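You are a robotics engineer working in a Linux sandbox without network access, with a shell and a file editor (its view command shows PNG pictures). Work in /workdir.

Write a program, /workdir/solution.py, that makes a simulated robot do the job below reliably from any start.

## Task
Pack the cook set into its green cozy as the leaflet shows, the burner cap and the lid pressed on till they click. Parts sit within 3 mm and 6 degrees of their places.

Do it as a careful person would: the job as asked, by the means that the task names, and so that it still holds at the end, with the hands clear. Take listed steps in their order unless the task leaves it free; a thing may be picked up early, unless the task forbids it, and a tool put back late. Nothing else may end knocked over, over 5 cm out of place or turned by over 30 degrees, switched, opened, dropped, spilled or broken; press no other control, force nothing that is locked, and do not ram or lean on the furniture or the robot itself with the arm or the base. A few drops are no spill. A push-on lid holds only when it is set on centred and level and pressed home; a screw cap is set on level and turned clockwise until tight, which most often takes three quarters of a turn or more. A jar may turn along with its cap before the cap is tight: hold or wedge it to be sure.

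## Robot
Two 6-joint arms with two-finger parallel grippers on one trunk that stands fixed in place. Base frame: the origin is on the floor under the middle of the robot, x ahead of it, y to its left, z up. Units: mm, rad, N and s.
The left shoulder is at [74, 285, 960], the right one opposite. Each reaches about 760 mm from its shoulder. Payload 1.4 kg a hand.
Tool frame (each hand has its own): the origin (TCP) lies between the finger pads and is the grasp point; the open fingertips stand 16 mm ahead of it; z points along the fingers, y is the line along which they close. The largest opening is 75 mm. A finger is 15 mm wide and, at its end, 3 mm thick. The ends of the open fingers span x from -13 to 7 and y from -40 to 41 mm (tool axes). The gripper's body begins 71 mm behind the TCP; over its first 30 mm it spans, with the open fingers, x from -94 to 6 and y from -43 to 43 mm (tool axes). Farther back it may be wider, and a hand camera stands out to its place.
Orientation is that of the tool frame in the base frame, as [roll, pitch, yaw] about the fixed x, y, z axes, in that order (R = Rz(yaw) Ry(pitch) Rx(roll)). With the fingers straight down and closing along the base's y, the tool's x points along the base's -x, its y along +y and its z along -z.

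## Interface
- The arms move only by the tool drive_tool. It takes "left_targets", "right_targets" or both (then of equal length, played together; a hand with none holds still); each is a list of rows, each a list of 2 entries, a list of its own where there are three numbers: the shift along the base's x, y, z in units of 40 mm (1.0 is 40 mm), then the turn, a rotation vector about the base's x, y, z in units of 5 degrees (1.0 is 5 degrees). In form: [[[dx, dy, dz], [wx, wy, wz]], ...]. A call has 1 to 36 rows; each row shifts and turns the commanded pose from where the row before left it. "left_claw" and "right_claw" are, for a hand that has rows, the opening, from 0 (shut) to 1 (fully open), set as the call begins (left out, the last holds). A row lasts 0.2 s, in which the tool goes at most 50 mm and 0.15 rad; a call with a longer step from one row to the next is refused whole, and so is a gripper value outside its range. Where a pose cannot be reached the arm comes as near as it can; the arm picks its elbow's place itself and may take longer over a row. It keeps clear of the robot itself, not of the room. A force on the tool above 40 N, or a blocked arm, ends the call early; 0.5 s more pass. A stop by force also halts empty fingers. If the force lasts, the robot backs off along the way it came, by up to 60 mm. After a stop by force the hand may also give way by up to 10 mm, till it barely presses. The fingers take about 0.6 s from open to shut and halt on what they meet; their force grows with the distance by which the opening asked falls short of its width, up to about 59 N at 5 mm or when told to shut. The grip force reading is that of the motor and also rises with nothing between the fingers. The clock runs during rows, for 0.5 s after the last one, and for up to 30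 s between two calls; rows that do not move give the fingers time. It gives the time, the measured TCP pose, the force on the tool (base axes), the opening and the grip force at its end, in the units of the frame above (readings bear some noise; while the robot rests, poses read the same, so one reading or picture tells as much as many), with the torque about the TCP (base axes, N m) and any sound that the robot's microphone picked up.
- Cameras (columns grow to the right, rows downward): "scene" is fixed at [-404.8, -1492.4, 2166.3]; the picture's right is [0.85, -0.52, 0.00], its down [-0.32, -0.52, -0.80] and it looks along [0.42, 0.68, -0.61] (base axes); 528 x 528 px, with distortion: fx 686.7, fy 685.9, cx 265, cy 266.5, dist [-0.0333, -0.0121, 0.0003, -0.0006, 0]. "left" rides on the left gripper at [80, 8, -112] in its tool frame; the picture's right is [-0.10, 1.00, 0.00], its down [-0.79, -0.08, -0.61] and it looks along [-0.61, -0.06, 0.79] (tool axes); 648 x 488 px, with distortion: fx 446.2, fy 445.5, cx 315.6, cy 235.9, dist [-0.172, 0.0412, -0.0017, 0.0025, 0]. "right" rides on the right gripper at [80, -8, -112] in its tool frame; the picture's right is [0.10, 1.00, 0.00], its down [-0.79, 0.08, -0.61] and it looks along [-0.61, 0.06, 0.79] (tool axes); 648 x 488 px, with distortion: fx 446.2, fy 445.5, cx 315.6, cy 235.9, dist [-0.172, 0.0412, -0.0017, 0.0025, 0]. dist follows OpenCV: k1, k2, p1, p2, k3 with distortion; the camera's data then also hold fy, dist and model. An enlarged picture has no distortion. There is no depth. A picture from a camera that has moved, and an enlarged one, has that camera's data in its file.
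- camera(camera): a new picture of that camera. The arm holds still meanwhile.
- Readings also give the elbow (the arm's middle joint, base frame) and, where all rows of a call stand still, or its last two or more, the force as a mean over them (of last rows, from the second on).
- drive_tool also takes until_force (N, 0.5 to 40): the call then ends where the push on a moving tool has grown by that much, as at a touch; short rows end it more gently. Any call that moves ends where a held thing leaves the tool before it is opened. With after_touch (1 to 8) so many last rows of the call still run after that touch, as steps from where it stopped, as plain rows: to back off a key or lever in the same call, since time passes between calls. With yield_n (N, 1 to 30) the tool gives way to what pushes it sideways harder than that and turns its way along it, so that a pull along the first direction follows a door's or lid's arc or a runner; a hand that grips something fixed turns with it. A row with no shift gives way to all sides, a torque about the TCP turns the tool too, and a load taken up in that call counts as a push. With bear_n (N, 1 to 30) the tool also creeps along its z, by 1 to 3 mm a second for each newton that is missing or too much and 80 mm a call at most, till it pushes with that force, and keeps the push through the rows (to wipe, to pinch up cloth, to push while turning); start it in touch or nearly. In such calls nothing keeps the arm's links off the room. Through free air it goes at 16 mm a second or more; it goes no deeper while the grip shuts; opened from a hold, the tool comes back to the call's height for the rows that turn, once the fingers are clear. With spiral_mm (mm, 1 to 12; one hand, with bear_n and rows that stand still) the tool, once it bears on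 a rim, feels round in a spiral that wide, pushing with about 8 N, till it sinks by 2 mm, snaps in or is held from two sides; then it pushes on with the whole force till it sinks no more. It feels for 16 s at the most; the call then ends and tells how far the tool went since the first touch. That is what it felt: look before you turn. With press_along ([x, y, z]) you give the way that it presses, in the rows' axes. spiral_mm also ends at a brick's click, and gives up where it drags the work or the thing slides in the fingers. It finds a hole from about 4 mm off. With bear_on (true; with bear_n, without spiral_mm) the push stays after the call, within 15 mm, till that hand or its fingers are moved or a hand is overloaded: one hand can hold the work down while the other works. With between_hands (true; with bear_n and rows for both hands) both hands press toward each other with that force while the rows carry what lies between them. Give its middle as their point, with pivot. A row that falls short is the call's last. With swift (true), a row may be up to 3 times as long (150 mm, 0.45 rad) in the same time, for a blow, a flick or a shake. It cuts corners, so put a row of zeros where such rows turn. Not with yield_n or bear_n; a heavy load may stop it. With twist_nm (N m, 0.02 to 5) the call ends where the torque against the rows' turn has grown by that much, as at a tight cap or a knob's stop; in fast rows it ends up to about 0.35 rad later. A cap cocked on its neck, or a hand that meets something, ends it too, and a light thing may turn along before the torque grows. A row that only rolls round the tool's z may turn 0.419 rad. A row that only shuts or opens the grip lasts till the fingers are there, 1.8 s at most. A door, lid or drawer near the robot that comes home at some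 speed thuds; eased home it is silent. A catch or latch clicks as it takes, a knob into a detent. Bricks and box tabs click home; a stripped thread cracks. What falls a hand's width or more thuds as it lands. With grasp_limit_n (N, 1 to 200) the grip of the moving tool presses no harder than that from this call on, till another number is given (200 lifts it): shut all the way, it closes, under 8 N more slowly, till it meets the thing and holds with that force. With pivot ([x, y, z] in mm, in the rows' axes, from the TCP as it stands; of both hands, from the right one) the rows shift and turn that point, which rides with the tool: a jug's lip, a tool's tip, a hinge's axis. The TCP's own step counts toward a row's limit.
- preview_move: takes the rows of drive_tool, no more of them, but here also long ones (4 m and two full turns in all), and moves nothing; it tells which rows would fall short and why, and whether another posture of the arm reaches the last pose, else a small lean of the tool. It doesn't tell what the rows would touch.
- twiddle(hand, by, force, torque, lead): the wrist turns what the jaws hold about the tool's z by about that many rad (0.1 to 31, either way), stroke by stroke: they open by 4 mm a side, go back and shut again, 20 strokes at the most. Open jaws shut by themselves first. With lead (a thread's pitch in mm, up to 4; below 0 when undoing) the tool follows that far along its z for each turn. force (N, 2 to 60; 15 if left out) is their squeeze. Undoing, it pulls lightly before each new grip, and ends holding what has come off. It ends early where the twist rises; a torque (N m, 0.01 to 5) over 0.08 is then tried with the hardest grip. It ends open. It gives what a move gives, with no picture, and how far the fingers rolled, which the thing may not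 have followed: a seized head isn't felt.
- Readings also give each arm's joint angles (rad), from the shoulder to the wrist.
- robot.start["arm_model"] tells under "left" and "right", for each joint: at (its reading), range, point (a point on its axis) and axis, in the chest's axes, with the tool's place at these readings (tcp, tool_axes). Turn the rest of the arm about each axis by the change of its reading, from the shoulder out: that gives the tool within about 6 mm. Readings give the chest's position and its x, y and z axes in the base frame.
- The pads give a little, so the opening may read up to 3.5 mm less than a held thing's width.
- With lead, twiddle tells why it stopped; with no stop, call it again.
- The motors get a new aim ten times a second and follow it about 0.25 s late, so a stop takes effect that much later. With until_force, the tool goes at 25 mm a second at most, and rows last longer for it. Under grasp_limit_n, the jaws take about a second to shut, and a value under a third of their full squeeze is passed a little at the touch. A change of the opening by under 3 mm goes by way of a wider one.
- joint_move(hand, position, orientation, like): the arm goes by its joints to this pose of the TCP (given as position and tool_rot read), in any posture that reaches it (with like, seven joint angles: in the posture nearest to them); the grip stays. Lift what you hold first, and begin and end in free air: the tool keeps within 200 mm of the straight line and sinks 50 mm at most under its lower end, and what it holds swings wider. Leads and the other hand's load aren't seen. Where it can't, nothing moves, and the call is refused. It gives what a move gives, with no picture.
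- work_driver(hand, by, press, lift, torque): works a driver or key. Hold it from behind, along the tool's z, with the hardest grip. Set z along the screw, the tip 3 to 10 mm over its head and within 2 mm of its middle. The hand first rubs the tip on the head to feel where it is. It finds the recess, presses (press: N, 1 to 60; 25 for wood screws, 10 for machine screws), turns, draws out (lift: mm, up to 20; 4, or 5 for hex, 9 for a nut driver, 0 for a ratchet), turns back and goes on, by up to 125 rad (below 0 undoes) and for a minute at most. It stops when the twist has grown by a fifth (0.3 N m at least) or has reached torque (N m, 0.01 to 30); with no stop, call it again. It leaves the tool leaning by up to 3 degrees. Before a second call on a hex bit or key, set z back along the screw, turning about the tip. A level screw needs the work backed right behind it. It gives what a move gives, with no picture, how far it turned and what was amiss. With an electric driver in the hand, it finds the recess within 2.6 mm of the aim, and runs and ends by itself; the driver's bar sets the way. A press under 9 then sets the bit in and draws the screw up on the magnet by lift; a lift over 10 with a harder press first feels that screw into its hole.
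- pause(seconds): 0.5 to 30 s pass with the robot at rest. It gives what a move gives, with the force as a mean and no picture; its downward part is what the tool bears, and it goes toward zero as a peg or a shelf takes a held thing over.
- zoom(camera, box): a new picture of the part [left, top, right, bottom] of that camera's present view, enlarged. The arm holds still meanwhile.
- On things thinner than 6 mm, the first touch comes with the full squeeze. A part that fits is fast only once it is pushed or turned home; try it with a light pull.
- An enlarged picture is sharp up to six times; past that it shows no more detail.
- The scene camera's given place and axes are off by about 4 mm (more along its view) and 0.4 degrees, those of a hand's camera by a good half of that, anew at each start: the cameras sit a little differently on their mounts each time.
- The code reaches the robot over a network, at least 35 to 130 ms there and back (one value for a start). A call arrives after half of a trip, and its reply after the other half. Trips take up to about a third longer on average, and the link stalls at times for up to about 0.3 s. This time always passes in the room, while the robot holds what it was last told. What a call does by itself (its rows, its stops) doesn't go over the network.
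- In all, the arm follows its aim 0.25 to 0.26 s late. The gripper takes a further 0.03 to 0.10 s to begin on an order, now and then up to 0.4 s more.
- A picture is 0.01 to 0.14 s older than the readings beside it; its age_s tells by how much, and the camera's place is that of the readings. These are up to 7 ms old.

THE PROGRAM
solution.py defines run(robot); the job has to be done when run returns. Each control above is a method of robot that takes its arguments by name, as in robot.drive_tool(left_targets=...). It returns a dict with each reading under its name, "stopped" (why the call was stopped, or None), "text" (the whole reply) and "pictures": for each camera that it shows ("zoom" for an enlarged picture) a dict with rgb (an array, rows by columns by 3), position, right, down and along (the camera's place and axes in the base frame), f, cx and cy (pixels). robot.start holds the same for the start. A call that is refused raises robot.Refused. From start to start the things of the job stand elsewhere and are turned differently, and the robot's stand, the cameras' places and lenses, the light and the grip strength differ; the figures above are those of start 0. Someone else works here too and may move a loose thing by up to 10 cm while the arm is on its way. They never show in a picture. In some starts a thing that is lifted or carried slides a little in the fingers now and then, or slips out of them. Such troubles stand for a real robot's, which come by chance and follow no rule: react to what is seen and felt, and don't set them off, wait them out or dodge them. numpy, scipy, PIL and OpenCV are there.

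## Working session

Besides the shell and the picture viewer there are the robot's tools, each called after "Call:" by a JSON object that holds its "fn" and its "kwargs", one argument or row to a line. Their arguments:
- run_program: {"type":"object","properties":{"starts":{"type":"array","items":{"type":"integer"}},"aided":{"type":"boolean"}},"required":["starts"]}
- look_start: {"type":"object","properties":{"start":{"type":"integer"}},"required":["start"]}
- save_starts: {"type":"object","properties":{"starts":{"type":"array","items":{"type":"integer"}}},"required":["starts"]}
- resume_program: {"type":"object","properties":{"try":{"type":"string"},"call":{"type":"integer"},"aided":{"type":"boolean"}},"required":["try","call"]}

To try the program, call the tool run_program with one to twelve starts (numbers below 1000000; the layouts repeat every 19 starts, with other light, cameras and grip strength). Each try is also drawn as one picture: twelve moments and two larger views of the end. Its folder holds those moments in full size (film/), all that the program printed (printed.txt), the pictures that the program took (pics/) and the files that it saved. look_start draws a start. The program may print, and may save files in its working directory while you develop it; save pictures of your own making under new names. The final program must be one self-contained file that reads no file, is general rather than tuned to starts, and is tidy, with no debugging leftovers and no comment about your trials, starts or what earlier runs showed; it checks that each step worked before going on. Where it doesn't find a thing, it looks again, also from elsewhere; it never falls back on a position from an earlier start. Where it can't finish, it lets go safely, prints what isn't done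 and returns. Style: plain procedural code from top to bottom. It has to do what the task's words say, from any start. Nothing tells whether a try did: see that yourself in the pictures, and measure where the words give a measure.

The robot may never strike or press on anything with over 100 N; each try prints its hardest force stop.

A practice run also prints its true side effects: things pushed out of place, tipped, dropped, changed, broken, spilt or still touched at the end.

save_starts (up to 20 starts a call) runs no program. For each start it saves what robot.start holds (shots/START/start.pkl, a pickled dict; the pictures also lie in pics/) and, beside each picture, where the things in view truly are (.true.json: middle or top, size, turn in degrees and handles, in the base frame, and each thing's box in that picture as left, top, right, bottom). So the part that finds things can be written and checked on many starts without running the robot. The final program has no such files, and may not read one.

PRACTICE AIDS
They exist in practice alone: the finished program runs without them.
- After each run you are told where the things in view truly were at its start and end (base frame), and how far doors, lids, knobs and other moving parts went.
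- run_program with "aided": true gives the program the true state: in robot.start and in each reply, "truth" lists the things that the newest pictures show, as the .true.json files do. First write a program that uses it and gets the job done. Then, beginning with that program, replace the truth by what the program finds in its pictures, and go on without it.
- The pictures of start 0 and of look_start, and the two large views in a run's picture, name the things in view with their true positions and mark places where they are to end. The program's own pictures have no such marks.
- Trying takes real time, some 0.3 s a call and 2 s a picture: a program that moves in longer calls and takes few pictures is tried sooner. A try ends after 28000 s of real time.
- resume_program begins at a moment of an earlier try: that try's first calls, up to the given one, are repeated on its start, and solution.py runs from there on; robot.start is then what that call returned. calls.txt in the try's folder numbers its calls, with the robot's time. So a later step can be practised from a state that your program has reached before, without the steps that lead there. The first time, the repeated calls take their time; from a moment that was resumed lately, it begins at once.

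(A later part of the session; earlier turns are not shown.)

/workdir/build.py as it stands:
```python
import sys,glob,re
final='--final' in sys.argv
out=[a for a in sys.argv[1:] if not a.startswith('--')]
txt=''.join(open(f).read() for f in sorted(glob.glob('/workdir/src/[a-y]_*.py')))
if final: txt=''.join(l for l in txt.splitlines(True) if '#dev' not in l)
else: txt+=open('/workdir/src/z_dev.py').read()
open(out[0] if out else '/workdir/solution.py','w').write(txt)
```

```bash
cd /workdir && python3 build.py --final && grep -n "note\|DEV\|#dev" solution.py; wc solution.py; sed -n 1,420p solution.py
```

```text
 1841 12406 92100 solution.py
"""Packs the cook set into its cozy.

Every part is a body of revolution. The hand cameras find each part's pose by fitting its edges;
a planner picks the arm and the grip, with a change of grip on the board where one is needed; the
part is then steered over its seat by sight, lowered, let go and checked in a new picture.

Lengths are in mm. A pose is a 4 x 4 matrix; a part's frame has its origin in the middle of its foot.
"""
import cv2
import numpy as np
from scipy.optimize import least_squares
from scipy.spatial.transform import Rotation

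# ---------------------------------------------------------------- the cook set

ORDER = ['pot', 'caddy', 'burner', 'cap', 'match case', 'measure', 'flask', 'lid']
SMALL = ['burner', 'cap', 'match case', 'measure', 'flask']
CLICKING = ['cap', 'lid']

# Wells of the caddy: x, y and the radius of the part that goes in.
WELLS = {'burner': (-36, 0, 22), 'flask': (18, 38, 16), 'measure': (44, -4, 13), 'match case': (10, -42, 11)}

# Outlines: x and y of an upright axis, and the (radius, height) profile turned about it.
SHAPE = {
    'cozy': [(0, 0, [(75.9, 0.4), (77, 2.5), (77, 34.1), (75.5, 36), (73, 36), (71, 33.5), (71, 5), (0, 5)])],
    'pot': [(0, 0, [(66.5, 0), (70, 4.1), (70, 64.3), (71.2, 65.4), (70, 66.3), (68.6, 65), (68.6, 6.2), (66, 3), (0, 3)])],
    'caddy': [(0, 0, [(65.5, 0.8), (65.5, 2.7), (64.2, 4), (7, 4), (7, 51), (6.2, 52), (0, 52)])]
    + [(x, y, [(r + 3.5, 4), (r + 3.5, 16), (r + 2, 16), (r + 0.5, 13.7), (r + 0.5, 4)]) for x, y, r in WELLS.values()],
    'burner': [(0, 0, [(0, 0.2), (20.9, 0.2), (21.9, 1.5), (21.9, 30), (19.5, 30), (19.5, 36.1), (18.4, 38),
                       (13, 38), (13, 6), (0, 6)])],
    'cap': [(0, 0, [(0, 0), (22.35, 0), (22.35, 11.9), (21.05, 13.5), (0, 13.5)])],
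    'match case': [(0, 0, [(0, 0), (9.9, 0), (10.9, 0.9), (10.9, 40.7), (10.9, 50.1), (10.3, 51), (0, 51)])],
    'measure': [(0, 0, [(0, 0.1), (11.95, 0.1), (12.95, 1.1), (12.95, 42), (11.95, 42), (11.95, 1.9), (0, 1.9)])],
    'flask': [(0, 0, [(0, 0.2), (14.5, 0.2), (16, 1.8), (16, 33.9), (10.4, 39.7), (10.4, 50), (9.7, 51), (0, 51)])],
    'lid': [(0, 0, [(67, 0), (67, 6.8), (71.5, 6.8), (71.5, 7.7), (10.7, 7.7), (10.7, 23.7), (9.7, 25), (0, 25)])],
}
RADIUS = {name: max(r for r, _ in shape[0][2]) for name, shape in SHAPE.items()}
HEIGHT = {name: max(z for _, z in shape[0][2]) for name, shape in SHAPE.items()}

# Colours of a part, each with the heights between which it lies. The first one gives the part away.
PAINT = {
    'cozy': [('green', 0, 36)], 'pot': [('grey', 0, 66)], 'caddy': [('orange', 0, 52)],
    'burner': [('gold', 0, 38)], 'cap': [('dark', 0, 13.5)], 'measure': [('blue', 30, 42), ('cool', 0, 30)],
    'match case': [('gold', 0, 40), ('grey', 41, 51)], 'flask': [('red', 40, 51), ('pale', 0, 39)],
    'lid': [('brown', 8, 25), ('grey', 0, 8)],
}

# The room that a part takes up, as rings: inner radius, outer radius, height.
RINGS = {
    'cozy': [(71, 77, 36)], 'pot': [(68.6, 71, 66)], 'caddy': [(0, 65.5, 16), (0, 7, 52)],
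    'burner': [(0, 22, 38)], 'cap': [(0, 22.5, 13.5)], 'match case': [(0, 11, 51)],
    'measure': [(0, 13, 42)], 'flask': [(0, 16, 37), (0, 10.4, 51)], 'lid': [(0, 71.5, 8), (0, 10.7, 25)],
}

# Ways to hold a part: width between the pads, height on the part, distance from its axis, cost.
GRIPS = {
    'pot': [(2.6, 50, 69.7, 0), (2.6, 50, -69.7, 0), (2.6, 60, 69.7, 1.5), (2.6, 60, -69.7, 1.5)],
    'caddy': [(14, 36, 0, 0), (14, 43, 0, 0.3)],
    'burner': [(44, 20, 0, 0), (44, 25, 0, 0.4)],
    'cap': [(45, 7.5, 0, 0), (45, 9.5, 0, 0.6)],
    'match case': [(22, 32, 0, 0), (22, 42, 0, 0.2)],
    'measure': [(26, 28, 0, 0), (26, 35, 0, 0.3)],
    'flask': [(32, 25, 0, 0), (21, 47, 0, 0.8)],
    'lid': [(21.4, 17, 0, 0)],
}

# Seats: what the part goes into, its place there, and how far it is lowered once it has entered.
SEAT = {'pot': ('cozy', (0, 0, 5), 31), 'caddy': ('pot', (0, 0, 3), 63),
        'cap': ('burner', (0, 0, 30), 8), 'lid': ('pot', (0, 0, 59.2), 7)}
SEAT.update({name: ('caddy', (x, y, 4), 12) for name, (x, y, _) in WELLS.items()})

# How high over the board a part comes to lie if it falls onto what has been packed before it.
LANDING = {'pot': 8, 'caddy': 10, 'lid': 66, **dict.fromkeys(SMALL, 20)}

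BOARD = np.array([300.0, 760.0, 9.0])
BENCH = (450.0, 0.0, 749.0)  # what the first looks are aimed by, till the board has been measured
WORK_AREA = 560.0  # the arms stay within this of the board's middle, to the left and right
SURVEY = [(360, 40), (580, 60), (620, 340), (360, 350)]  # spots that each hand looks at: ahead, and to its side
SEARCH = [(x, y) for x in (280, 450, 620) for y in (0, 160, 320, 460)]
LEAFLET = np.array([135.0, 420.0, 265.0])  # its face: run, width and rise

# ---------------------------------------------------------------- the robot

SIDE = {'right': 1, 'left': -1}
UPPER_ARM, FOREARM, WRIST, BEND = 264.0, 252.24, 74.0, 0.2402
TOOL = np.array([44.0, 0.0, 166.4])
JOINT_MIN = np.array([-2.583, -1.536, BEND + 0.2, -1.536, 0.035, -2.059])
JOINT_MAX = np.array([3.019, 2.059, 3.054, 1.536, 3.107, 2.059])
MOUNT_FRONT, MOUNT_TOP, MOUNT_RADIUS = 168.0, 895.0, 70.0  # the plate that carries the arms, and their feet on it
FULL_OPENING, EMPTY = 75.0, 1.0  # fingers that are shut to less than EMPTY hold nothing
PINCH = np.array([0.5, 0.0, 12.0])  # the point between the pads that is brought onto a part
UP = np.array([0.0, 0.0, 1.0])
STIFFNESS = np.array([75, 78, 75, 11.5, 12, 12])  # N m per rad
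TREMBLE = np.array([6, 15, -15, 12, -10, 10]) / 1000  # just enough to free each joint from its friction
WIDE, NARROW = 18.0, 6.0  # by how much the fingers open beyond a part, with room to spare and without
REGRASP_COST = 5.0
CARRIES = 9  # the most for one part
SLIDE = 37.0  # by how much a cozy that stands too far off is drawn nearer
OVER_RIM = 35.0  # a camera that is lower than this over the pot's rim sees too little of what is inside
GRAZING = np.radians(47)  # and so does the camera of a hand that leans farther than this
SURE, FAINT = 0.47, 0.24  # the likeness above which one close look counts as showing the part, and two that agree
HELD, SEATED = 0.44, 0.56  # the presence above which a part counts as in the hand, and as in its seat

# What is known. World: the board's top, the poses of the board, the leaflet and the parts, which parts are packed,
# and the hand that last inspected those. Arms: each one's calibration, camera, last command and load.
world = {}
arms = {}


# ---------------------------------------------------------------- geometry

def unit(v):
    return v / (np.linalg.norm(v, axis=-1, keepdims=True) + 1e-12)


def shift(p):
    p = np.asarray(p, float)
    T = np.broadcast_to(np.eye(4), p.shape[:-1] + (4, 4)).copy()
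    T[..., :3, 3] = p
    return T


def turn(vector):
    vector = np.asarray(vector, float)
    T = shift(0 * vector)
    T[..., :3, :3] = Rotation.from_rotvec(vector.reshape(-1, 3)).as_matrix().reshape(vector.shape[:-1] + (3, 3))
    return T


def about(axis, angle):
    return turn(np.multiply.outer(angle, np.eye(3)['xyz'.index(axis)]))


def tipping(a, b):
    """The least turn that takes direction a to direction b."""
    spin = np.cross(unit(a), unit(b))
    return turn(unit(spin) * np.arctan2(np.linalg.norm(spin), unit(a) @ unit(b)))


def inverse(T):
    return np.linalg.inv(T)


def apply(T, points):
    points = np.asarray(points, float)
    offset = T[..., None, :3, 3] if points.ndim > 1 else T[..., :3, 3]
    return points @ np.swapaxes(T[..., :3, :3], -1, -2) + offset


def turn_between(A, B):
    """The rotation vector, in the base frame, that takes pose A to pose B."""
    return Rotation.from_matrix(B[:3, :3] @ A[:3, :3].T).as_rotvec()


def tilt(T):
    return np.degrees(np.arccos(np.clip(T[2, 2], -1, 1)))


def heading(T):
    return np.arctan2(T[1, 0] - T[0, 1], T[0, 0] + T[1, 1])


def level(T):
    return shift(T[:3, 3]) @ about('z', heading(T))


def raised(T, height):
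    return shift(UP * height) @ T


def middle(name, T):
    return apply(T, UP * HEIGHT[name] / 2)


# ---------------------------------------------------------------- kinematics

def other_hand(hand):
    return 'left' if hand == 'right' else 'right'


def link_frames(hand, q):
    """The frames of the six links and of the tool, for joint angles of shape (..., 6)."""
    s = SIDE[hand]
    steps = [shift([60, -300 * s, 960]) @ about('z', s * q[..., 0]),
             shift([20, 0, 0]) @ about('y', q[..., 1]),
             shift(UP * UPPER_ARM) @ about('y', q[..., 2] - BEND),
             shift(UP * FOREARM) @ about('y', q[..., 3] + BEND),
             shift(UP * WRIST) @ about('x', s * (q[..., 4] - np.pi / 2)),
             about('z', s * q[..., 5]),
             shift(TOOL)]
    frames = [steps[0]]
    for step in steps[1:]:
        frames.append(frames[-1] @ step)
    return frames


def forward(hand, q):
    return link_frames(hand, q)[-1]


def joints_for(hand, T):
    """Joint angles for tool poses; for a pose out of reach the elbow is as straight as it goes."""
    s = SIDE[hand]
    wrist = apply(T, -TOOL) - [60, -300 * s, 960]
    swing = np.arctan2(wrist[..., 1], wrist[..., 0])
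    R = about('z', -swing) @ T
    pitch = np.arctan2(R[..., 0, 2], R[..., 2, 2]) % (2 * np.pi)
    x = np.hypot(wrist[..., 0], wrist[..., 1]) - 20 - WRIST * np.sin(pitch)
    z = wrist[..., 2] - WRIST * np.cos(pitch)
    elbow = np.arccos(np.clip((x * x + z * z - UPPER_ARM ** 2 - FOREARM ** 2) / (2 * UPPER_ARM * FOREARM), -1, 0.978))
    shoulder = np.arctan2(x, z) - np.arctan2(FOREARM * np.sin(elbow), UPPER_ARM + FOREARM * np.cos(elbow))
    return np.stack([s * swing, shoulder, elbow + BEND, pitch - shoulder - elbow - BEND,
                     np.pi / 2 - s * np.arcsin(np.clip(R[..., 1, 2], -1, 1)),
                     s * np.arctan2(R[..., 1, 0], R[..., 1, 1])], -1)


def joint_torques(hand, q, point, force):
    """Torques (N m) that a force on a point of the tool puts on the joints."""
    frames = link_frames(hand, q)
    at, s = apply(frames[-1], point), SIDE[hand]
    axes = [(2, s), (1, 1), (1, 1), (1, 1), (0, s), (2, s)]
    return np.stack([sign * (F[..., :3, k] * np.cross(at - F[..., :3, 3], force)).sum(-1) / 1000
                     for F, (k, sign) in zip(frames, axes)], -1)


def joint_error(hand, q, calibration=None):
    """By how much the true joint angles differ from the readings: offsets, and sag under the hand's weight."""
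    c = arms[hand]['calibration'] if calibration is None else calibration
    return c[:6] + c[6:12] * joint_torques(hand, q, [-40, 0, -110], -10 * UP)


def true_pose(hand, q, calibration=None):
    return forward(hand, q + joint_error(hand, q, calibration))


def readings_for(hand, T):
    q = joints_for(hand, T)
    return q - joint_error(hand, q - joint_error(hand, q))


def finger_sections(width, side):
    """Cross sections of a finger from its tip to its root, four corners each, in the tool frame."""
    sections = [(16, 6, -5, 3.2), (-12, 6, -32, 8.4), (-35, 6, -60, 18), (-43, 6, -95, 22), (-62, 6, -95, 24)]
    return np.array([[(x, side * (width / 2 + y), z) for x, y in ((front, 0), (back, 0), (back, thick), (front, thick))]
                     for z, front, back, thick in sections], float)


def box_points(low, high, step):
    axes = [np.linspace(a, b, int(np.ceil((b - a) / step)) + 1) for a, b in zip(low, high)]
    grid = np.stack(np.meshgrid(*axes), -1).reshape(-1, 3)
    return grid[((grid == low) | (grid == high)).sum(1) >= 1]


def hand_points(width):
    """Points on the fingers, the gripper's body, the wrist and the camera, in the tool frame."""
    points = [box_points((-94, -44, -101), (8, 44, -62), 26), box_points((-110, -66, -215), (22, 66, -150), 66),
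              box_points((74, -19, -133), (97, 19, -107), 23), np.linspace((10, 0, -105), (70, 0, -110), 4)]
    for side in (1, -1):
        sections = finger_sections(width, side)
        for near, far, count in zip(sections, sections[1:], (10, 6, 3, 2)):
            corners = np.linspace(near, far, count, endpoint=False)
            points += [corners.reshape(-1, 3), corners[::2, 2:].mean(1)]
    return np.vstack(points)


PARKING = {hand: shift([290, y, 1000]) @ about('y', np.pi - 0.15) for hand, y in (('left', 350), ('right', -350))}


# ---------------------------------------------------------------- planning

def ring_distance(name, points):
    r, z, distance = np.hypot(points[..., 0], points[..., 1]), points[..., 2], np.inf
    for inner, outer, height in RINGS[name]:
        across = np.maximum(inner - r, r - outer) if inner else r - outer
        along = np.maximum(-z, z - height)
        distance = np.minimum(distance, np.hypot(np.maximum(across, 0), np.maximum(along, 0))
                              + np.minimum(np.maximum(across, along), 0))
    return distance


def off_board(points):
    """How far points lie outside the board's outline (below zero: inside)."""
    local = apply(inverse(world['board']), points)
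    return np.maximum(np.abs(local[..., 0]) - BOARD[0] / 2, np.abs(local[..., 1]) - BOARD[1] / 2)


def ground(points):
    """Height of the board or the table under points."""
    return world['top'] - BOARD[2] * (off_board(points) > 0)


def off_leaflet(points):
    """How far points lie in front of the leaflet or beside it."""
    x, y, z = apply(inverse(world['leaflet']), points).T
    return np.maximum((LEAFLET[0] * z - LEAFLET[2] * x) / np.hypot(LEAFLET[0], LEAFLET[2]), np.abs(y) - LEAFLET[1] / 2)


def clearance(points, skip=()):
    """Least distance from each set of points, shape (..., n, 3), to the robot's body, the table and what stands on it."""
    flat = points.reshape(-1, 3)
    above = flat[:, 2] - world['top']
    distance = np.minimum(above + BOARD[2], np.maximum(above, off_board(flat))) * 2.5
    distance = np.minimum(distance, WORK_AREA - np.abs(flat[:, 1] - world['board'][1, 3]))
    distance = np.minimum(distance, np.maximum(flat[:, 0] - MOUNT_FRONT, flat[:, 2] - MOUNT_TOP))
    distance = np.minimum(distance, np.hypot(flat[:, 0] - 60, np.abs(flat[:, 1]) - 300) - MOUNT_RADIUS)
    if 'leaflet' in world:
        distance = np.minimum(distance, off_leaflet(flat))
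    low = np.flatnonzero(above < 130)
    x, y = flat[low, 0], flat[low, 1]
    for name, T in world['parts'].items():
        if name not in skip:
            centre, reach = middle(name, T), RADIUS[name] + 50
            near = low[(np.abs(x - centre[0]) < reach) & (np.abs(y - centre[1]) < reach)]
            distance[near] = np.minimum(distance[near], ring_distance(name, apply(inverse(T), flat[near])))
    return distance.reshape(points.shape[:-1]).min(-1)


def joint_margin(hand, poses):
    q = joints_for(hand, poses) - arms[hand]['calibration'][:6]
    return np.minimum(q - JOINT_MIN, JOINT_MAX - q).min(-1)


def rate_poses(hand, poses, width, lift, least, ample, skip=()):
    """Cost of tool poses: it grows near joint limits and obstacles, and is infinite where they don't do."""
    flat = poses.reshape(-1, 4, 4)
    cost = np.full(len(flat), np.inf)
    parked = PARKING[other_hand(hand)][:3, 3]
    apart = np.linalg.norm((apply(flat, -TOOL) - parked)[:, :2], axis=1) > 190
    index = np.flatnonzero((flat[:, 2, 2] < -0.59) & apart)
    margin = np.minimum(joint_margin(hand, flat[index]), joint_margin(hand, raised(flat[index], lift)))
    index, margin = index[margin > 0.07], margin[margin > 0.07]
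    points = hand_points(width)
    for start in range(0, len(index), 300):
        chunk = slice(start, start + 300)
        room = clearance(apply(flat[index[chunk]], points), skip)
        tight = 4 * np.clip((ample - room) / (ample - least), 0, 1) ** 2 + 0.3 * np.clip(1 - room / (3 * ample), 0, 1)
        strained = 3 * np.clip((0.3 - margin[chunk]) / 0.23, 0, 1) ** 2 + 0.5 * np.clip(1 - margin[chunk], 0, 1)
        cost[index[chunk]] = np.where(room > least, tight + strained, np.inf)
    return cost.reshape(poses.shape[:-2])


def screened(name, T, eyes):
    """The share of the part at T that other parts hide from each of these eyes."""
    points = apply(T, np.outer([0.2, 0.6, 1], UP * HEIGHT[name]))
    covered = np.zeros(3 * len(eyes), bool)
    for other, P in world['parts'].items():
        if other != name and np.linalg.norm((P - T)[:2, 3]) < RADIUS[other] + 90:
            local = inverse(P)
            covered |= hidden(SHAPE[other], np.tile(apply(local, points), (len(eyes), 1)),
                              np.repeat(apply(local, eyes), 3, 0))
    return covered.reshape(-1, 3).mean(1)


def grasp_table(name):
    """Tool poses in the part's frame by grip, lean and heading, and each one's own cost."""
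    leans = np.radians(np.arange(-180, 180, 5) if name in SMALL else np.arange(-20, 60, 5))
    headings = about('z', np.radians(np.arange(0, 360, 10)))
    poses, costs = [], []
    for width, height, offset, cost in GRIPS[name]:
        leaning = shift([0, offset, height]) @ about('y', np.pi - leans) @ shift(-PINCH)
        room = ring_distance(name, apply(leaning, hand_points(width + 4))).min(-1)
        awkward = np.minimum(np.abs(leans - np.radians(5)), 1.5) ** 2 + 2 * (name == 'cap') * (leans < 0)
        poses.append(headings @ leaning[:, None])
        costs.append(np.where((room > 1.5) | (offset != 0), cost + 1.5 * awkward, np.inf))
    return np.array(poses), np.array(costs)[:, :, None]


def rate_place(name, T, table, play, seated=False):
    """Cost of holding the part at pose T, with the fingers opening by so much play: by hand, grip, lean and heading."""
    cost = np.empty((len(SIDE),) + table.shape[:3], np.float32)
    for h, hand in enumerate(SIDE):
        for g, (width, *_) in enumerate(GRIPS[name]):
            if seated:
                cost[h, g] = rate_poses(hand, T @ table[g], width + play, 80, 1.5, 7, [name])
                eyes = (raised(T, SEAT[name][2] + 6) @ table[g] @ arms[hand]['camera'])[..., 2, 3]
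                cost[h, g] += 3 * np.clip(1 - (eyes - rim_height()) / OVER_RIM, 0, 1) ** 2
                cost[h, g] += 6 * (table[g][..., 2, 2] > -np.cos(GRAZING))
            else:
                cost[h, g] = rate_poses(hand, T @ table[g], width + play, 45, 2.5, 12, [name])
                fine = np.isfinite(cost[h, g])
                eyes = (T @ table[g][fine] @ arms[hand]['camera'])[:, :3, 3]
                cost[h, g][fine] += 4 * screened(name, T, eyes + 25 * UP) ** 1.5
    return cost


def free_spots(name):
    """Places on the board where the part can be set down for a change of grip."""
    reach = max(RADIUS[name], HEIGHT[name] / 2)
    grid = np.stack(np.meshgrid(np.arange(-120, 121, 15), np.arange(-345, 346, 15), [0]), -1).reshape(-1, 3)
    points = apply(world['board'], grid)
    points[:, 2] = world['top']
    room = 2 * (-off_board(points) - reach)
    for other, T in world['parts'].items():
        if other != name:
            gap = np.linalg.norm((points - middle(other, T))[:, :2], axis=1)
            room = np.minimum(room, gap - reach - max(RADIUS[other], HEIGHT[other] / 2))
    spots = []
    for i in np.argsort(-room):
        if room[i] > 10 and all(np.linalg.norm(points[i] - spot) > 55 for spot in spots):
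            spots.append(points[i])
    return spots


def plan_fetch(name, start):
    """A carry onto the board for a lying part that no hand can grip squarely: it is gripped askew or end to end."""
    skews = np.radians([-40, -30, -20, 20, 30, 40, 80, 90, 100])
    skews, leans = np.meshgrid(np.r_[skews, skews + np.pi], np.radians(np.arange(-50, 51, 5)))
    centre, spots = middle(name, start), free_spots(name)
    bearing = np.arctan2(start[1, 2], start[0, 2])
    tools = shift(centre) @ about('z', bearing + skews) @ about('y', np.pi - leans) @ shift(-PINCH)
    costs = {hand: rate_poses(hand, tools, FULL_OPENING, 45, 2.5, 12, [name]) + np.abs(np.sin(2 * skews)) for hand in SIDE}
    hand = min(SIDE, key=lambda hand: costs[hand].min())
    if np.isinf(costs[hand].min()) or not spots:
        return None
    spot = min(spots[:6], key=lambda spot: np.linalg.norm((spot - PARKING[hand][:3, 3] - [150, 0, 0])[:2]))
    return {'hand': hand, 'opening': FULL_OPENING, 'grasp': inverse(start) @ tools.reshape(-1, 4, 4)[costs[hand].argmin()],
            'place': rested(name, shift(spot - centre) @ start), 'seat': False}


def plan_carry(name, tried):
```

```bash
cd /workdir && sed -n 420,900p solution.py
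```

```text
def plan_carry(name, tried):
    """The next carry of the part toward its seat: hand, opening, tool pose in the part's frame, where the part
    is to go and whether that is the seat. Picks like those tried (hands and tool poses) are shunned.
    None if there is no way."""
    table, own = grasp_table(name)
    start, goal = world['parts'][name], seat_pose(name)
    start = rested(name, start) if is_flat(name, start) else start
    turns_freely = name != 'caddy'

    def by_grasp(cost):
        return cost.min(-1, keepdims=True) if turns_freely else cost

    play, pick = WIDE, rate_place(name, start, table, WIDE) + own
    if np.isinf(pick.min()):
        play, pick = NARROW, rate_place(name, start, table, NARROW) + own
    for hand, tool in tried:
        apart = inverse(tool) @ start @ table
        alike = np.clip((np.trace(apart, axis1=-2, axis2=-1) - 3.5) / 0.5, 0, 1)
        pick[list(SIDE).index(hand)] += 2 * alike * (np.linalg.norm(apart[..., :3, 3], axis=-1) < 35)
    places, costs = [goal], [rate_place(name, goal, table, NARROW, seated=True)]
    onward = [0.0]
    if (by_grasp(pick) + by_grasp(costs[0])).min() > REGRASP_COST:
        spots = free_spots(name)
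        for spot in spots:
            cost = rate_place(name, shift(spot), table, WIDE)
            for k in [0] if turns_freely else range(0, 36, 2):
                places.append(shift(spot) @ about('z', np.radians(10 * k)))
                costs.append(np.roll(cost, -k, -1))
        if tilt(start) > 45 and name in SMALL:
            lying = shift(UP * RADIUS[name]) @ about('y', np.pi / 2) @ shift(-UP * HEIGHT[name] / 2)
            for spot in spots[:6]:
                for angle in np.radians(np.arange(0, 360, 45)):
                    places.append(shift(spot) @ about('z', angle) @ lying)
                    costs.append(rate_place(name, places[-1], table, WIDE) + 0.5)
        reduced = np.array([by_grasp(cost) for cost in costs])
        onward = np.r_[0, np.full(len(places) - 1, np.inf)]
        for _ in range(3):
            to_go = (reduced + onward[:, None, None, None, None]).min(0)
            onward[1:] = REGRASP_COST + (reduced[1:] + own + to_go).min((1, 2, 3, 4))
    totals = [by_grasp(pick) + by_grasp(cost) + rest for cost, rest in zip(costs, onward)]
    best = int(np.argmin([total.min() for total in totals]))
    if np.isinf(totals[best].min()):
        return plan_fetch(name, start) if name in SMALL and abs(start[2, 2]) < 0.7 else None
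    h, g, lean, k = np.unravel_index(totals[best].argmin(), totals[best].shape)
    k_pick, k_put = (pick[h, g, lean].argmin(), costs[best][h, g, lean].argmin()) if turns_freely else (k, k)
    return {'hand': list(SIDE)[h], 'opening': GRIPS[name][g][0] + play, 'grasp': table[g, lean, k_pick],
            'place': places[best] @ about('z', np.radians(10 * (k_put - k_pick))), 'seat': best == 0}


def burner_reach(cozy):
    """The cost of seating the burner if the cozy stood here, or a little farther off."""
    known = world['parts']
    world['parts'] = {'cozy': shift([8, 0, 0]) @ cozy}
    for name in ('pot', 'caddy'):
        world['parts'][name] = seat_pose(name)
    cost = rate_place('burner', seat_pose('burner'), grasp_table('burner')[0], NARROW, seated=True).min()
    world['parts'] = known
    return cost


def plan_slide(hand, tool):
    """The step by which the hand that holds the pot in the cozy is to slide both, for the burner's well to come
    within easy reach. None if it is so already, or if there is no room."""
    cozy = world['parts']['cozy']
    steps = apply(about('z', np.radians(np.arange(-45, 46, 15))), [-SLIDE, 0, 0])
    angles = np.linspace(0, 2 * np.pi, 48, endpoint=False)
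    wall = apply(shift(steps) @ cozy, [(RADIUS['cozy'] * np.cos(a), RADIUS['cozy'] * np.sin(a), 10) for a in angles])
    room = np.minimum(clearance(wall, ['cozy']), -off_board(wall.reshape(-1, 3)).reshape(len(steps), -1).max(1))
    costs = rate_poses(hand, shift(steps) @ tool, WIDE, 80, 1.5, 7, ['cozy']) + np.where(room > 3, 2 * (room < 20), np.inf)
    costs += [burner_reach(shift(step) @ cozy) for step in steps]
    return steps[costs.argmin()] if costs.min() + 2 < burner_reach(cozy) else None


def rim_height():
    return max(world['parts'][name][2, 3] + HEIGHT[name] for name in world['packed'][:2])


def in_cozy(point):
    return np.linalg.norm((point - world['parts']['cozy'][:3, 3])[:2]) < RADIUS['cozy']


def seat_pose(name):
    parent, place, _ = SEAT[name]
    T = world['parts'][parent]
    if name == 'caddy':
        T = shift(T[:3, 3]) @ about('z', heading(world['board']) - np.pi / 2)
    return level(T) @ shift(place)


# ---------------------------------------------------------------- moving

def take_readings(reply):
    for hand, arm in arms.items():
        arm['read'] = shift(reply[hand + '_position'])
        arm['read'][:3, :3] = Rotation.from_euler('xyz', reply[hand + '_tool_rot']).as_matrix()
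        arm['width'] = reply[hand + '_width']


def tool_pose(hand):
    return true_pose(hand, joints_for(hand, arms[hand]['read']))


def as_read(hand, T):
    """The pose that the readings show when the tool truly is at T."""
    return forward(hand, readings_for(hand, T))


def drive(robot, hand, poses, opening=None, **options):
    """Commands poses, as the readings count them, one to a row."""
    arm = arms[hand]
    if opening is not None:
        options[hand + '_claw'] = float(np.clip(opening / FULL_OPENING, 0, 1))
    poses = [T for A, B in zip([arm['command']] + poses, poses) for T in line(A, B, 43)]
    for start in range(0, len(poses), 36):
        path = [arm['command']] + poses[start:start + 36]
        rows = [[((B - A)[:3, 3] / 40).tolist(), (np.degrees(turn_between(A, B)) / 5).tolist()]
                for A, B in zip(path, path[1:])]
        reply = robot.drive_tool(**{hand + '_targets': rows}, **options)
        arm['command'] = path[-1]
        take_readings(reply)
        arm['heard'] += str(reply.get('heard', ''))
        if reply['stopped'] or 'out of reach' in reply['text']:
            arm['command'] = arm['read']
            break
    return reply


def line(A, B, step=30.0):
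    """Rows from pose A to pose B."""
    move, spin = B[:3, 3] - A[:3, 3], turn_between(A, B)
    count = int(np.ceil(max(np.linalg.norm(move) / step, np.linalg.norm(spin) * 300 / step, 1)))
    return [shift(A[:3, 3] + s * move) @ turn(s * spin) @ shift(-A[:3, 3]) @ A for s in np.arange(1, count + 1) / count]


def paced(poses):
    """Rows picked from a dense path so that the tool starts and stops gently."""
    lengths = [max(np.linalg.norm(B[:3, 3] - A[:3, 3]), 320 * np.linalg.norm(turn_between(A, B)))
               for A, B in zip(poses, poses[1:])]
    along, rows, last = np.r_[0, np.cumsum(lengths)], [], 0.0
    for T, s in zip(poses[1:-1], along[1:-1]):
        if s - last > min(34, 8 + 0.7 * last, 4 + 0.8 * (along[-1] - s)):
            rows.append(T)
            last = s
    return rows + [poses[-1]]


def load_points(hand):
    """Points on the part that the hand holds, in the tool frame."""
    if not arms[hand]['holds']:
        return np.zeros((0, 3))
    name, held = arms[hand]['holds']
    angles = np.linspace(0, 2 * np.pi, 24, endpoint=False)
    return apply(held, [(outer * np.cos(a), outer * np.sin(a), z)
                        for _, outer, height in RINGS[name] for z in (0, height) for a in angles])


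def route(hand, goal, width):
    """A dense path of joint angles to the goal: up as far as is needed, across by the joints, and down."""
    start = true_pose(hand, joints_for(hand, arms[hand]['command']))
    points = np.vstack([hand_points(width)[::2], load_points(hand)])
    best = None
    for height in world['top'] + np.array([0, 70, 100, 130, 160, 190, 220]):
        upright = [readings_for(hand, np.array([T] + line(T, raised(T, max(height - T[2, 3], 0)), 5)))
                   for T in (start, goal)]
        legs = [leg.clip(JOINT_MIN + 0.01, JOINT_MAX - 0.01) for leg in upright]
        count = int(np.abs(legs[0][-1] - legs[1][-1]).dot([800, 500, 400, 320, 320, 320]) / 6) + 2
        across = np.linspace(legs[0][-1], legs[1][-1], count)
        path = np.vstack([legs[0], across, legs[1][::-1]])
        swept = apply(true_pose(hand, across[::2]), points)
        room = min(clearance(swept).min(), swept[..., 2].min() - world['top'] - 50)
        if best is None or room > best[0] + 1:
            best = room, path
        if room > 18:
            break
    return best[1]


def travel(robot, hand, goal, opening=None):
    """Takes the tool to a pose, clear of everything. Tells whether it got there."""
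    arm = arms[hand]
    if not arms[other_hand(hand)]['parked'] and goal is not PARKING[hand]:
        park(robot, other_hand(hand))
    arm['parked'], arm['rests'], arm['droop'] = False, 0, np.zeros(6)
    start = arm['command']
    path = forward(hand, route(hand, goal, max(arm['width'], opening or 0)))
    reply = drive(robot, hand, paced(path) + [path[-1]], opening)
    if reply['stopped'] and not (arm['holds'] and arm['width'] < EMPTY):
        passed = np.linalg.norm((path - arm['read'])[:, :3, 3], axis=1).argmin()
        drive(robot, hand, line(arm['command'], path[passed]) + paced([*path[passed::-1], start]))
    return not reply['stopped'] and np.linalg.norm((arm['read'] - path[-1])[:3, 3]) < 25


def park(robot, hand):
    travel(robot, hand, PARKING[hand])
    arms[hand]['parked'] = True


def aim_for(hand, goal, push=0.0):
    """The pose to command for the tool to come to rest at the goal, or to push straight down there (N)."""
    q = readings_for(hand, goal)
    return forward(hand, q + arms[hand]['droop'] + joint_torques(hand, q, PINCH, -push * UP) / STIFFNESS)


def glide(robot, hand, goal, step, push=0.0):
    """Goes straight to a pose close by. A slight tremble, which dies away there, keeps the joints from sticking."""
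    aim = aim_for(hand, goal, push)
    rows = joints_for(hand, np.array(line(arms[hand]['command'], aim, step) + [aim] * 8))
    swing = np.r_[np.full(len(rows) - 8, 0.9), np.linspace(0.9, 0.3, 7), 0] * (-1) ** np.arange(len(rows))
    return drive(robot, hand, list(forward(hand, rows + np.outer(swing, TREMBLE))))


def learn_droop(hand, goal):
    """Learns from the tool's rest near the goal by how much the joints droop there, less with each time.
    Tells whether it is close."""
    arm = arms[hand]
    miss = (as_read(hand, goal) - arm['read'])[:3, 3]
    error = readings_for(hand, goal) - joints_for(hand, arm['read'])
    arm['rests'] += 1
    arm['droop'] = np.clip(arm['droop'] + max(1 / (arm['rests'] + 0.5), 0.25) * error, -0.05, 0.05)
    return np.linalg.norm(miss * [1, 1, 0.6]) < 2.2


def settle(robot, hand, goal):
    """Glides to a pose in free air, again if it comes to rest off it."""
    for _ in range(3):
        glide(robot, hand, goal, 6)
        if learn_droop(hand, goal):
            break


def set_fingers(robot, hand, opening, **options):
    return drive(robot, hand, [arms[hand]['command']] * 5, opening, **options)


# ---------------------------------------------------------------- pictures

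def project(pic, points):
    """Pixels of points given in the camera's frame."""
    depth = np.maximum(points[..., 2], 1)
    x, y = (points[..., 0] / depth).clip(-1.3, 1.3), (points[..., 1] / depth).clip(-1.3, 1.3)
    k1, k2, p1, p2, _ = pic['dist']
    r2 = x * x + y * y
    radial = 1 + k1 * r2 + k2 * r2 * r2
    return np.stack([pic['cx'] + pic['f'] * (x * radial + 2 * p1 * x * y + p2 * (r2 + 2 * x * x)),
                     pic['cy'] + pic['fy'] * (y * radial + p1 * (r2 + 2 * y * y) + 2 * p2 * x * y)], -1)


def camera_pose(pic):
    return true_pose(pic['hand'], pic['joints']) @ arms[pic['hand']]['camera']


def on_plane(pic, pixels, height):
    """Where the rays through pixels meet a level plane."""
    matrix = np.array([[pic['f'], 0, pic['cx']], [0, pic['fy'], pic['cy']], [0, 0, 1]])
    xy = cv2.undistortPointsIter(np.array(pixels, float).reshape(-1, 1, 2), matrix, pic['dist'], None, None, (3, 10, 1e-3))
    C = camera_pose(pic)
    rays = np.c_[xy[:, 0], np.ones(len(xy))] @ C[:3, :3].T
    return C[:3, 3] + rays * ((height - C[2, 3]) / np.minimum(rays[:, 2], -0.01))[:, None]


def sample(image, pixels):
    """The image's values at pixels; zero outside it."""
    u, v = np.round(pixels[..., 0]).astype(int), np.round(pixels[..., 1]).astype(int)
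    rows, columns = image.shape
    return image[v.clip(0, rows - 1), u.clip(0, columns - 1)] * ((u > 1) & (u < columns - 2) & (v > 1) & (v < rows - 2))


def hand_mask(pic, margin):
    """The pixels that the camera's own hand covers."""
    mask = np.zeros(pic['rgb'].shape[:2], np.uint8)
    pieces = [box_points((-94, -44, -101), (8, 44, -62), 200)]
    for side in (1, -1):
        sections = finger_sections(pic['width'], side)
        pieces += [np.vstack(pair) for pair in zip(sections, sections[1:])]
    for piece in pieces:
        corners = (piece[:, None] + margin * np.r_[np.eye(3), -np.eye(3)]).reshape(-1, 3)
        seen = apply(inverse(arms[pic['hand']]['camera']), corners)
        hull = cv2.convexHull((seen[:, :2] / np.maximum(seen[:, 2:], 5)).astype(np.float32))[:, 0]
        outline = np.linspace(hull, np.roll(hull, -1, 0), 8, axis=1).reshape(-1, 2)
        cv2.fillPoly(mask, [np.round(project(pic, np.c_[outline, np.ones(len(outline))])).astype(np.int32)], 1)
    return mask > 0


def given_pose(picture):
    T = shift(picture['position'])
    T[:3, :3] = Rotation.from_matrix(np.c_[picture['right'], picture['down'], picture['along']]).as_matrix()
    return T


def photo(robot, hand, centre=None, radius=0):
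    """A new picture of a hand's camera: the whole view, or the part round a ball, enlarged.
    The camera's place that comes with it tells the tool's pose more steadily than the readings do."""
    arm = arms[hand]
    if centre is None:
        reply = robot.camera(camera=hand)
    else:
        seen = apply(inverse(tool_pose(hand) @ arm['camera']), centre)
        size = np.array(arm['lens']['rgb'].shape[1::-1], float)
        half = size / 2 * np.clip(2 * arm['lens']['f'] * radius / max(seen[2], 50) / size[1], 0.2, 0.98)
        pixel = np.clip(project(arm['lens'], seen), half, size - half)
        reply = robot.zoom(camera=hand, box=[int(v) for v in np.r_[pixel - half, pixel + half]])
    picture = reply['pictures'][hand if centre is None else 'zoom']
    arm['mounts'].append((inverse(arm['read']) @ given_pose(picture))[:3, 3])
    arm['mount'][:3, 3] = np.mean(arm['mounts'], 0)
    arm['read'] = given_pose(picture) @ inverse(arm['mount'])
    pic = {'rgb': np.asarray(picture['rgb'], np.uint8), 'f': picture['f'], 'fy': picture.get('fy', picture['f']),
           'cx': picture['cx'], 'cy': picture['cy'], 'dist': np.array(picture.get('dist', np.zeros(5)), float),
           'hand': hand, 'joints': joints_for(hand, arm['read']), 'width': arm['width']}
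    return pic


def view_pose(hand, target, distance, slant, facing, part):
    """A tool pose from which the camera sees the target above the fingers, about so far off and so many
    degrees from the vertical; with facing, looking in that direction of the compass; with a part (name and
    pose), past what might hide it. Also its cost."""
    distances, leans, headings = np.meshgrid(distance * np.array([0.85, 1, 1.2, 1.5]),
                                             np.radians(np.arange(-30, 41, 10)), np.radians(np.arange(0, 360, 15)))
    attitude = about('z', headings) @ about('y', np.pi - leans)
    camera = attitude @ arms[hand]['camera']
    ray = camera[..., :3, :3] @ unit(np.array([0, -0.21, 1]))
    poses = shift(target - ray * distances[..., None] - camera[..., :3, 3]) @ attitude
    cost = rate_poses(hand, poses, FULL_OPENING, 0, 25, 45) + 6 * np.abs(np.log(distances / distance))
    cost += ((np.degrees(np.arccos(-ray[..., 2])) - slant) / 12) ** 2 + np.maximum(230 - poses[..., 0, 3], 0) / 10
    if facing is None:
        cost += 0.5 * np.abs(joints_for(hand, poses)[..., 5])
    else:
        cost += 5 * (1 - np.cos(headings - facing))
    if part:
        cost += 8 * screened(*part, (poses @ arms[hand]['camera'])[..., :3, 3].reshape(-1, 3)).reshape(cost.shape)
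    best = np.unravel_index(cost.argmin(), cost.shape)
    return poses[best], cost[best]


def look_at(robot, hands, target, distance, slant, facing=None, part=None):
    """Points the camera of the best placed of these hands at the target. Gives that hand, or None."""
    views = {hand: view_pose(hand, np.asarray(target, float), distance, slant, facing, part) for hand in hands}
    hand = min(hands, key=lambda h: views[h][1] + 1.5 * arms[h]['parked'])
    if np.isinf(views[hand][1]):
        return None
    travel(robot, hand, views[hand][0], FULL_OPENING)
    drive(robot, hand, [arms[hand]['command']])
    return hand


# ---------------------------------------------------------------- fitting a shape to a picture

def tones(pic):
    """Adds to a picture a sharp and a blurred copy, its colour classes and the pixels free of the hand."""
    if 'free' not in pic:
        lifted = pic['rgb'].astype(np.float32) + 20
        pic['sharp'], pic['blurred'] = cv2.GaussianBlur(lifted, (0, 0), 0.8), cv2.GaussianBlur(lifted, (0, 0), 2.2)
        pic['free'] = ~hand_mask(pic, arms[pic['hand']]['mask margin'])
        a, b, light = chroma(pic, arms[pic['hand']]['cast'])
        grey = (np.abs(a - 0.02) < 0.16) & (b > -0.2) & (b < 0.22)
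        red = (a > 0.4) & (b < 0.1 + 0.2 * a)
        pic['light'], pic['colour'] = light, {
            'green': (a < -0.15) & (b > 0.15), 'blue': (a < -0.08) & (a + b < -0.35) & (b < -0.15),
            'cool': (a < 0.08) & (b < 0.1),
            'orange': (a > 0.38 + 0.25 * b) & (b > 0.1 + 0.2 * a), 'gold': (b > 0.5) & (a > 0) & (a < 0.38 + 0.25 * b),
            'brown': (a > 0.08 + 0.6 * b) & (a > 0.2) & (a < 0.7) & (b > 0.1), 'red': red, 'grey': grey,
            'pale': red | (np.abs(a - 0.04) < 0.16) & (np.abs(b - 0.05) < 0.25) & (light > np.median(light) - 0.45),
            'dark': (np.abs(a) < 0.3) & (np.abs(b) < 0.45) & (light < np.median(light[pic['free']]) - 0.45),
            'wood': (np.abs(a - 0.19) < 0.12) & (np.abs(b - 0.33) < 0.15)}
    return pic


def chroma(pic, cast):
    """Red over green, green over blue and brightness, as logarithms."""
    red, green, blue = np.log(cv2.GaussianBlur(pic['rgb'], (0, 0), 0.8).astype(np.float32) + 6).transpose(2, 0, 1)
    return red - green - cast[0], green - blue - cast[1], (red + green + blue) / 3


def hidden(shape, points, eye):
    """Which points the shape hides from the eye; all in the shape's frame."""
    result = np.zeros(len(points), bool)
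    dx, dy, dz = unit(eye - points).T + 1e-9
    for cx, cy, profile in shape:
        x, y, z = (points - [cx, cy, 0]).T
        for (r0, z0), (r1, z1) in zip(profile, profile[1:]):
            if abs(z1 - z0) < 0.25:
                t = (z0 - z) / dz
                r = np.hypot(x + t * dx, y + t * dy)
                result |= (t > 0.9) & (r > min(r0, r1)) & (r < max(r0, r1))
                continue
            slope = (r1 - r0) / (z1 - z0)
            r = r0 + slope * (z - z0)
            a, b, c = dx * dx + dy * dy - (slope * dz) ** 2, x * dx + y * dy - r * slope * dz, x * x + y * y - r * r
            square = b * b - a * c
            for t in (-b + np.sqrt(np.abs(square)) * [[1], [-1]]) / (a + 1e-12):
                height = z + t * dz
                result |= (square > 1e-4) & (t > 0.7) & (height > min(z0, z1)) & (height < max(z0, z1))
    return result


def in_sight(pic, shape, T, points, others):
    """Which points of the shape at T the picture shows: not behind itself, the other shapes or the hand."""
    C, placed = camera_pose(pic), apply(T, points)
    index = np.flatnonzero(sample(tones(pic)['free'], project(pic, apply(inverse(C), placed))))
    for body, pose in [(shape, T), *others]:
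        local = inverse(pose)
        index = index[~hidden(body, apply(local, placed[index]), apply(local, C[:3, 3]))]
    return index


def edges(shape, eye, step):
    """Points on the shape's circles and on its outline as the eye sees it, with their tangents."""
    points, tangents = [], []
    for cx, cy, profile in shape:
        for r, z in profile:
            if r > 0:
                a = np.linspace(0, 2 * np.pi, int(max(16, 2 * np.pi * r / step)), endpoint=False)
                points.append(np.c_[cx + r * np.cos(a), cy + r * np.sin(a), 0 * a + z])
                tangents.append(np.c_[-np.sin(a), np.cos(a), 0 * a])
        away, bearing = np.hypot(eye[0] - cx, eye[1] - cy), np.arctan2(eye[1] - cy, eye[0] - cx)
        for (r0, z0), (r1, z1) in zip(profile, profile[1:]):
            cosine = (r0 + (r1 - r0) / (z1 - z0) * (eye[2] - z0)) / away if z1 - z0 > 2 else 1
            for a in bearing + np.arccos(cosine) * np.array([1, -1]) if abs(cosine) < 1 else []:
                ends = np.array([(cx + r * np.cos(a), cy + r * np.sin(a), z) for r, z in ((r0, z0), (r1, z1))])
                count = int(max(2, (z1 - z0) / step))
                points.append(np.linspace(*ends, 2 * count + 1)[1::2])
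                tangents.append(np.tile(unit(ends[1] - ends[0]), (count, 1)))
    return np.vstack(points), np.vstack(tangents)


def scale_at(pic, point):
    """Pixels to the mm."""
    return pic['f'] / np.linalg.norm(camera_pose(pic)[:3, 3] - point)


def visible_edges(pic, shape, T, others):
    """The edge points in sight, their tangents, and their length in mm. Of the black cap only the outline shows."""
    step = max(5 / scale_at(pic, T[:3, 3]), shape[0][2][1][0] / 40, 0.8)
    eye = apply(inverse(T), camera_pose(pic)[:3, 3])
    points, tangents = edges(shape, eye, step)
    index = in_sight(pic, shape, T, points, others)
    if shape is SHAPE['cap']:
        index = index[~hidden(shape, points[index], 2 * points[index] - eye)]
    return points[index], tangents[index], len(index) * step


def match_edges(pic, points, tangents, sigma):
    """For edge points in the camera's frame: their pixels and normals, how far along the normal the
    picture's edge lies, and how sure that is. Edges count less the more sigmas they lie off."""
    pixels = project(pic, points)
    along = unit(project(pic, points + 0.1 * tangents) - pixels)
    normals = np.c_[-along[:, 1], along[:, 0]]
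    image, step = (pic['blurred'], 1.5) if sigma > 4.5 else (pic['sharp'], 0.5)
    count = int((3 * sigma + 2) / step)
    offsets = step * np.arange(-count, count + 1)
    lines = (pixels[:, None] + normals[:, None] * offsets[:, None]).astype(np.float32)
    values = cv2.remap(image, lines[..., 0], lines[..., 1], cv2.INTER_LINEAR, borderMode=cv2.BORDER_REPLICATE)
    slope = values[:, 2:] - values[:, :-2]
    contrast = np.linalg.norm(slope, axis=2)
    before, peak, after = contrast[:, :-2], contrast[:, 1:-1], contrast[:, 2:]
    is_peak = (peak >= before) & (peak > after)
    at = is_peak * (offsets[2:-2] + step / 2 * (before - after) / np.minimum(before - 2 * peak + after, -1e-9))
    strength = np.linalg.norm(slope[:, 1:-1] / values[:, 2:-2], axis=2)
    weight = is_peak * np.minimum(strength, 0.08) ** 2 * np.exp(-0.5 * (at / sigma) ** 2)
    total = weight.sum(1)
    return pixels, normals, (weight * at).sum(1) / (total + 1e-12), total / (total + 0.02 ** 2)


def fit(pic, shape, guess, spread, sigmas, others=(), axes=np.eye(3)):
    """Moves a shape from the guess till its edges lie on the picture's. Spread tells how far off the guess
    may be along the three axes (mm) and about them (degrees). Sigmas go from coarse to fine."""
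    to_camera, T = inverse(camera_pose(pic)), guess
    pivot = UP * max(z for _, z in shape[0][2]) / 2
    frame = np.kron(np.eye(2), axes)
    prior = frame @ np.diag(np.r_[spread[:3], np.radians(spread[3:])] ** -2.0) @ frame.T
    for sigma in sigmas:
        points, tangents, _ = visible_edges(pic, shape, T, others)
        if len(points) < 8:
            break
        for _ in range(3):
            centre, placed = apply(T, pivot), apply(T, points)
            pixels, normals, offsets, weights = match_edges(
                pic, apply(to_camera, placed), tangents @ (to_camera @ T)[:3, :3].T, sigma)
            pull = np.stack([((project(pic, apply(to_camera, placed + 0.01 * axis)) - pixels) * normals).sum(1) * 100
                             for axis in np.eye(3)], 1)
            jacobian = np.c_[pull, np.cross(placed - centre, pull)]
            noise = np.hypot(0.6 * sigma, 0.15 * scale_at(pic, centre))
```

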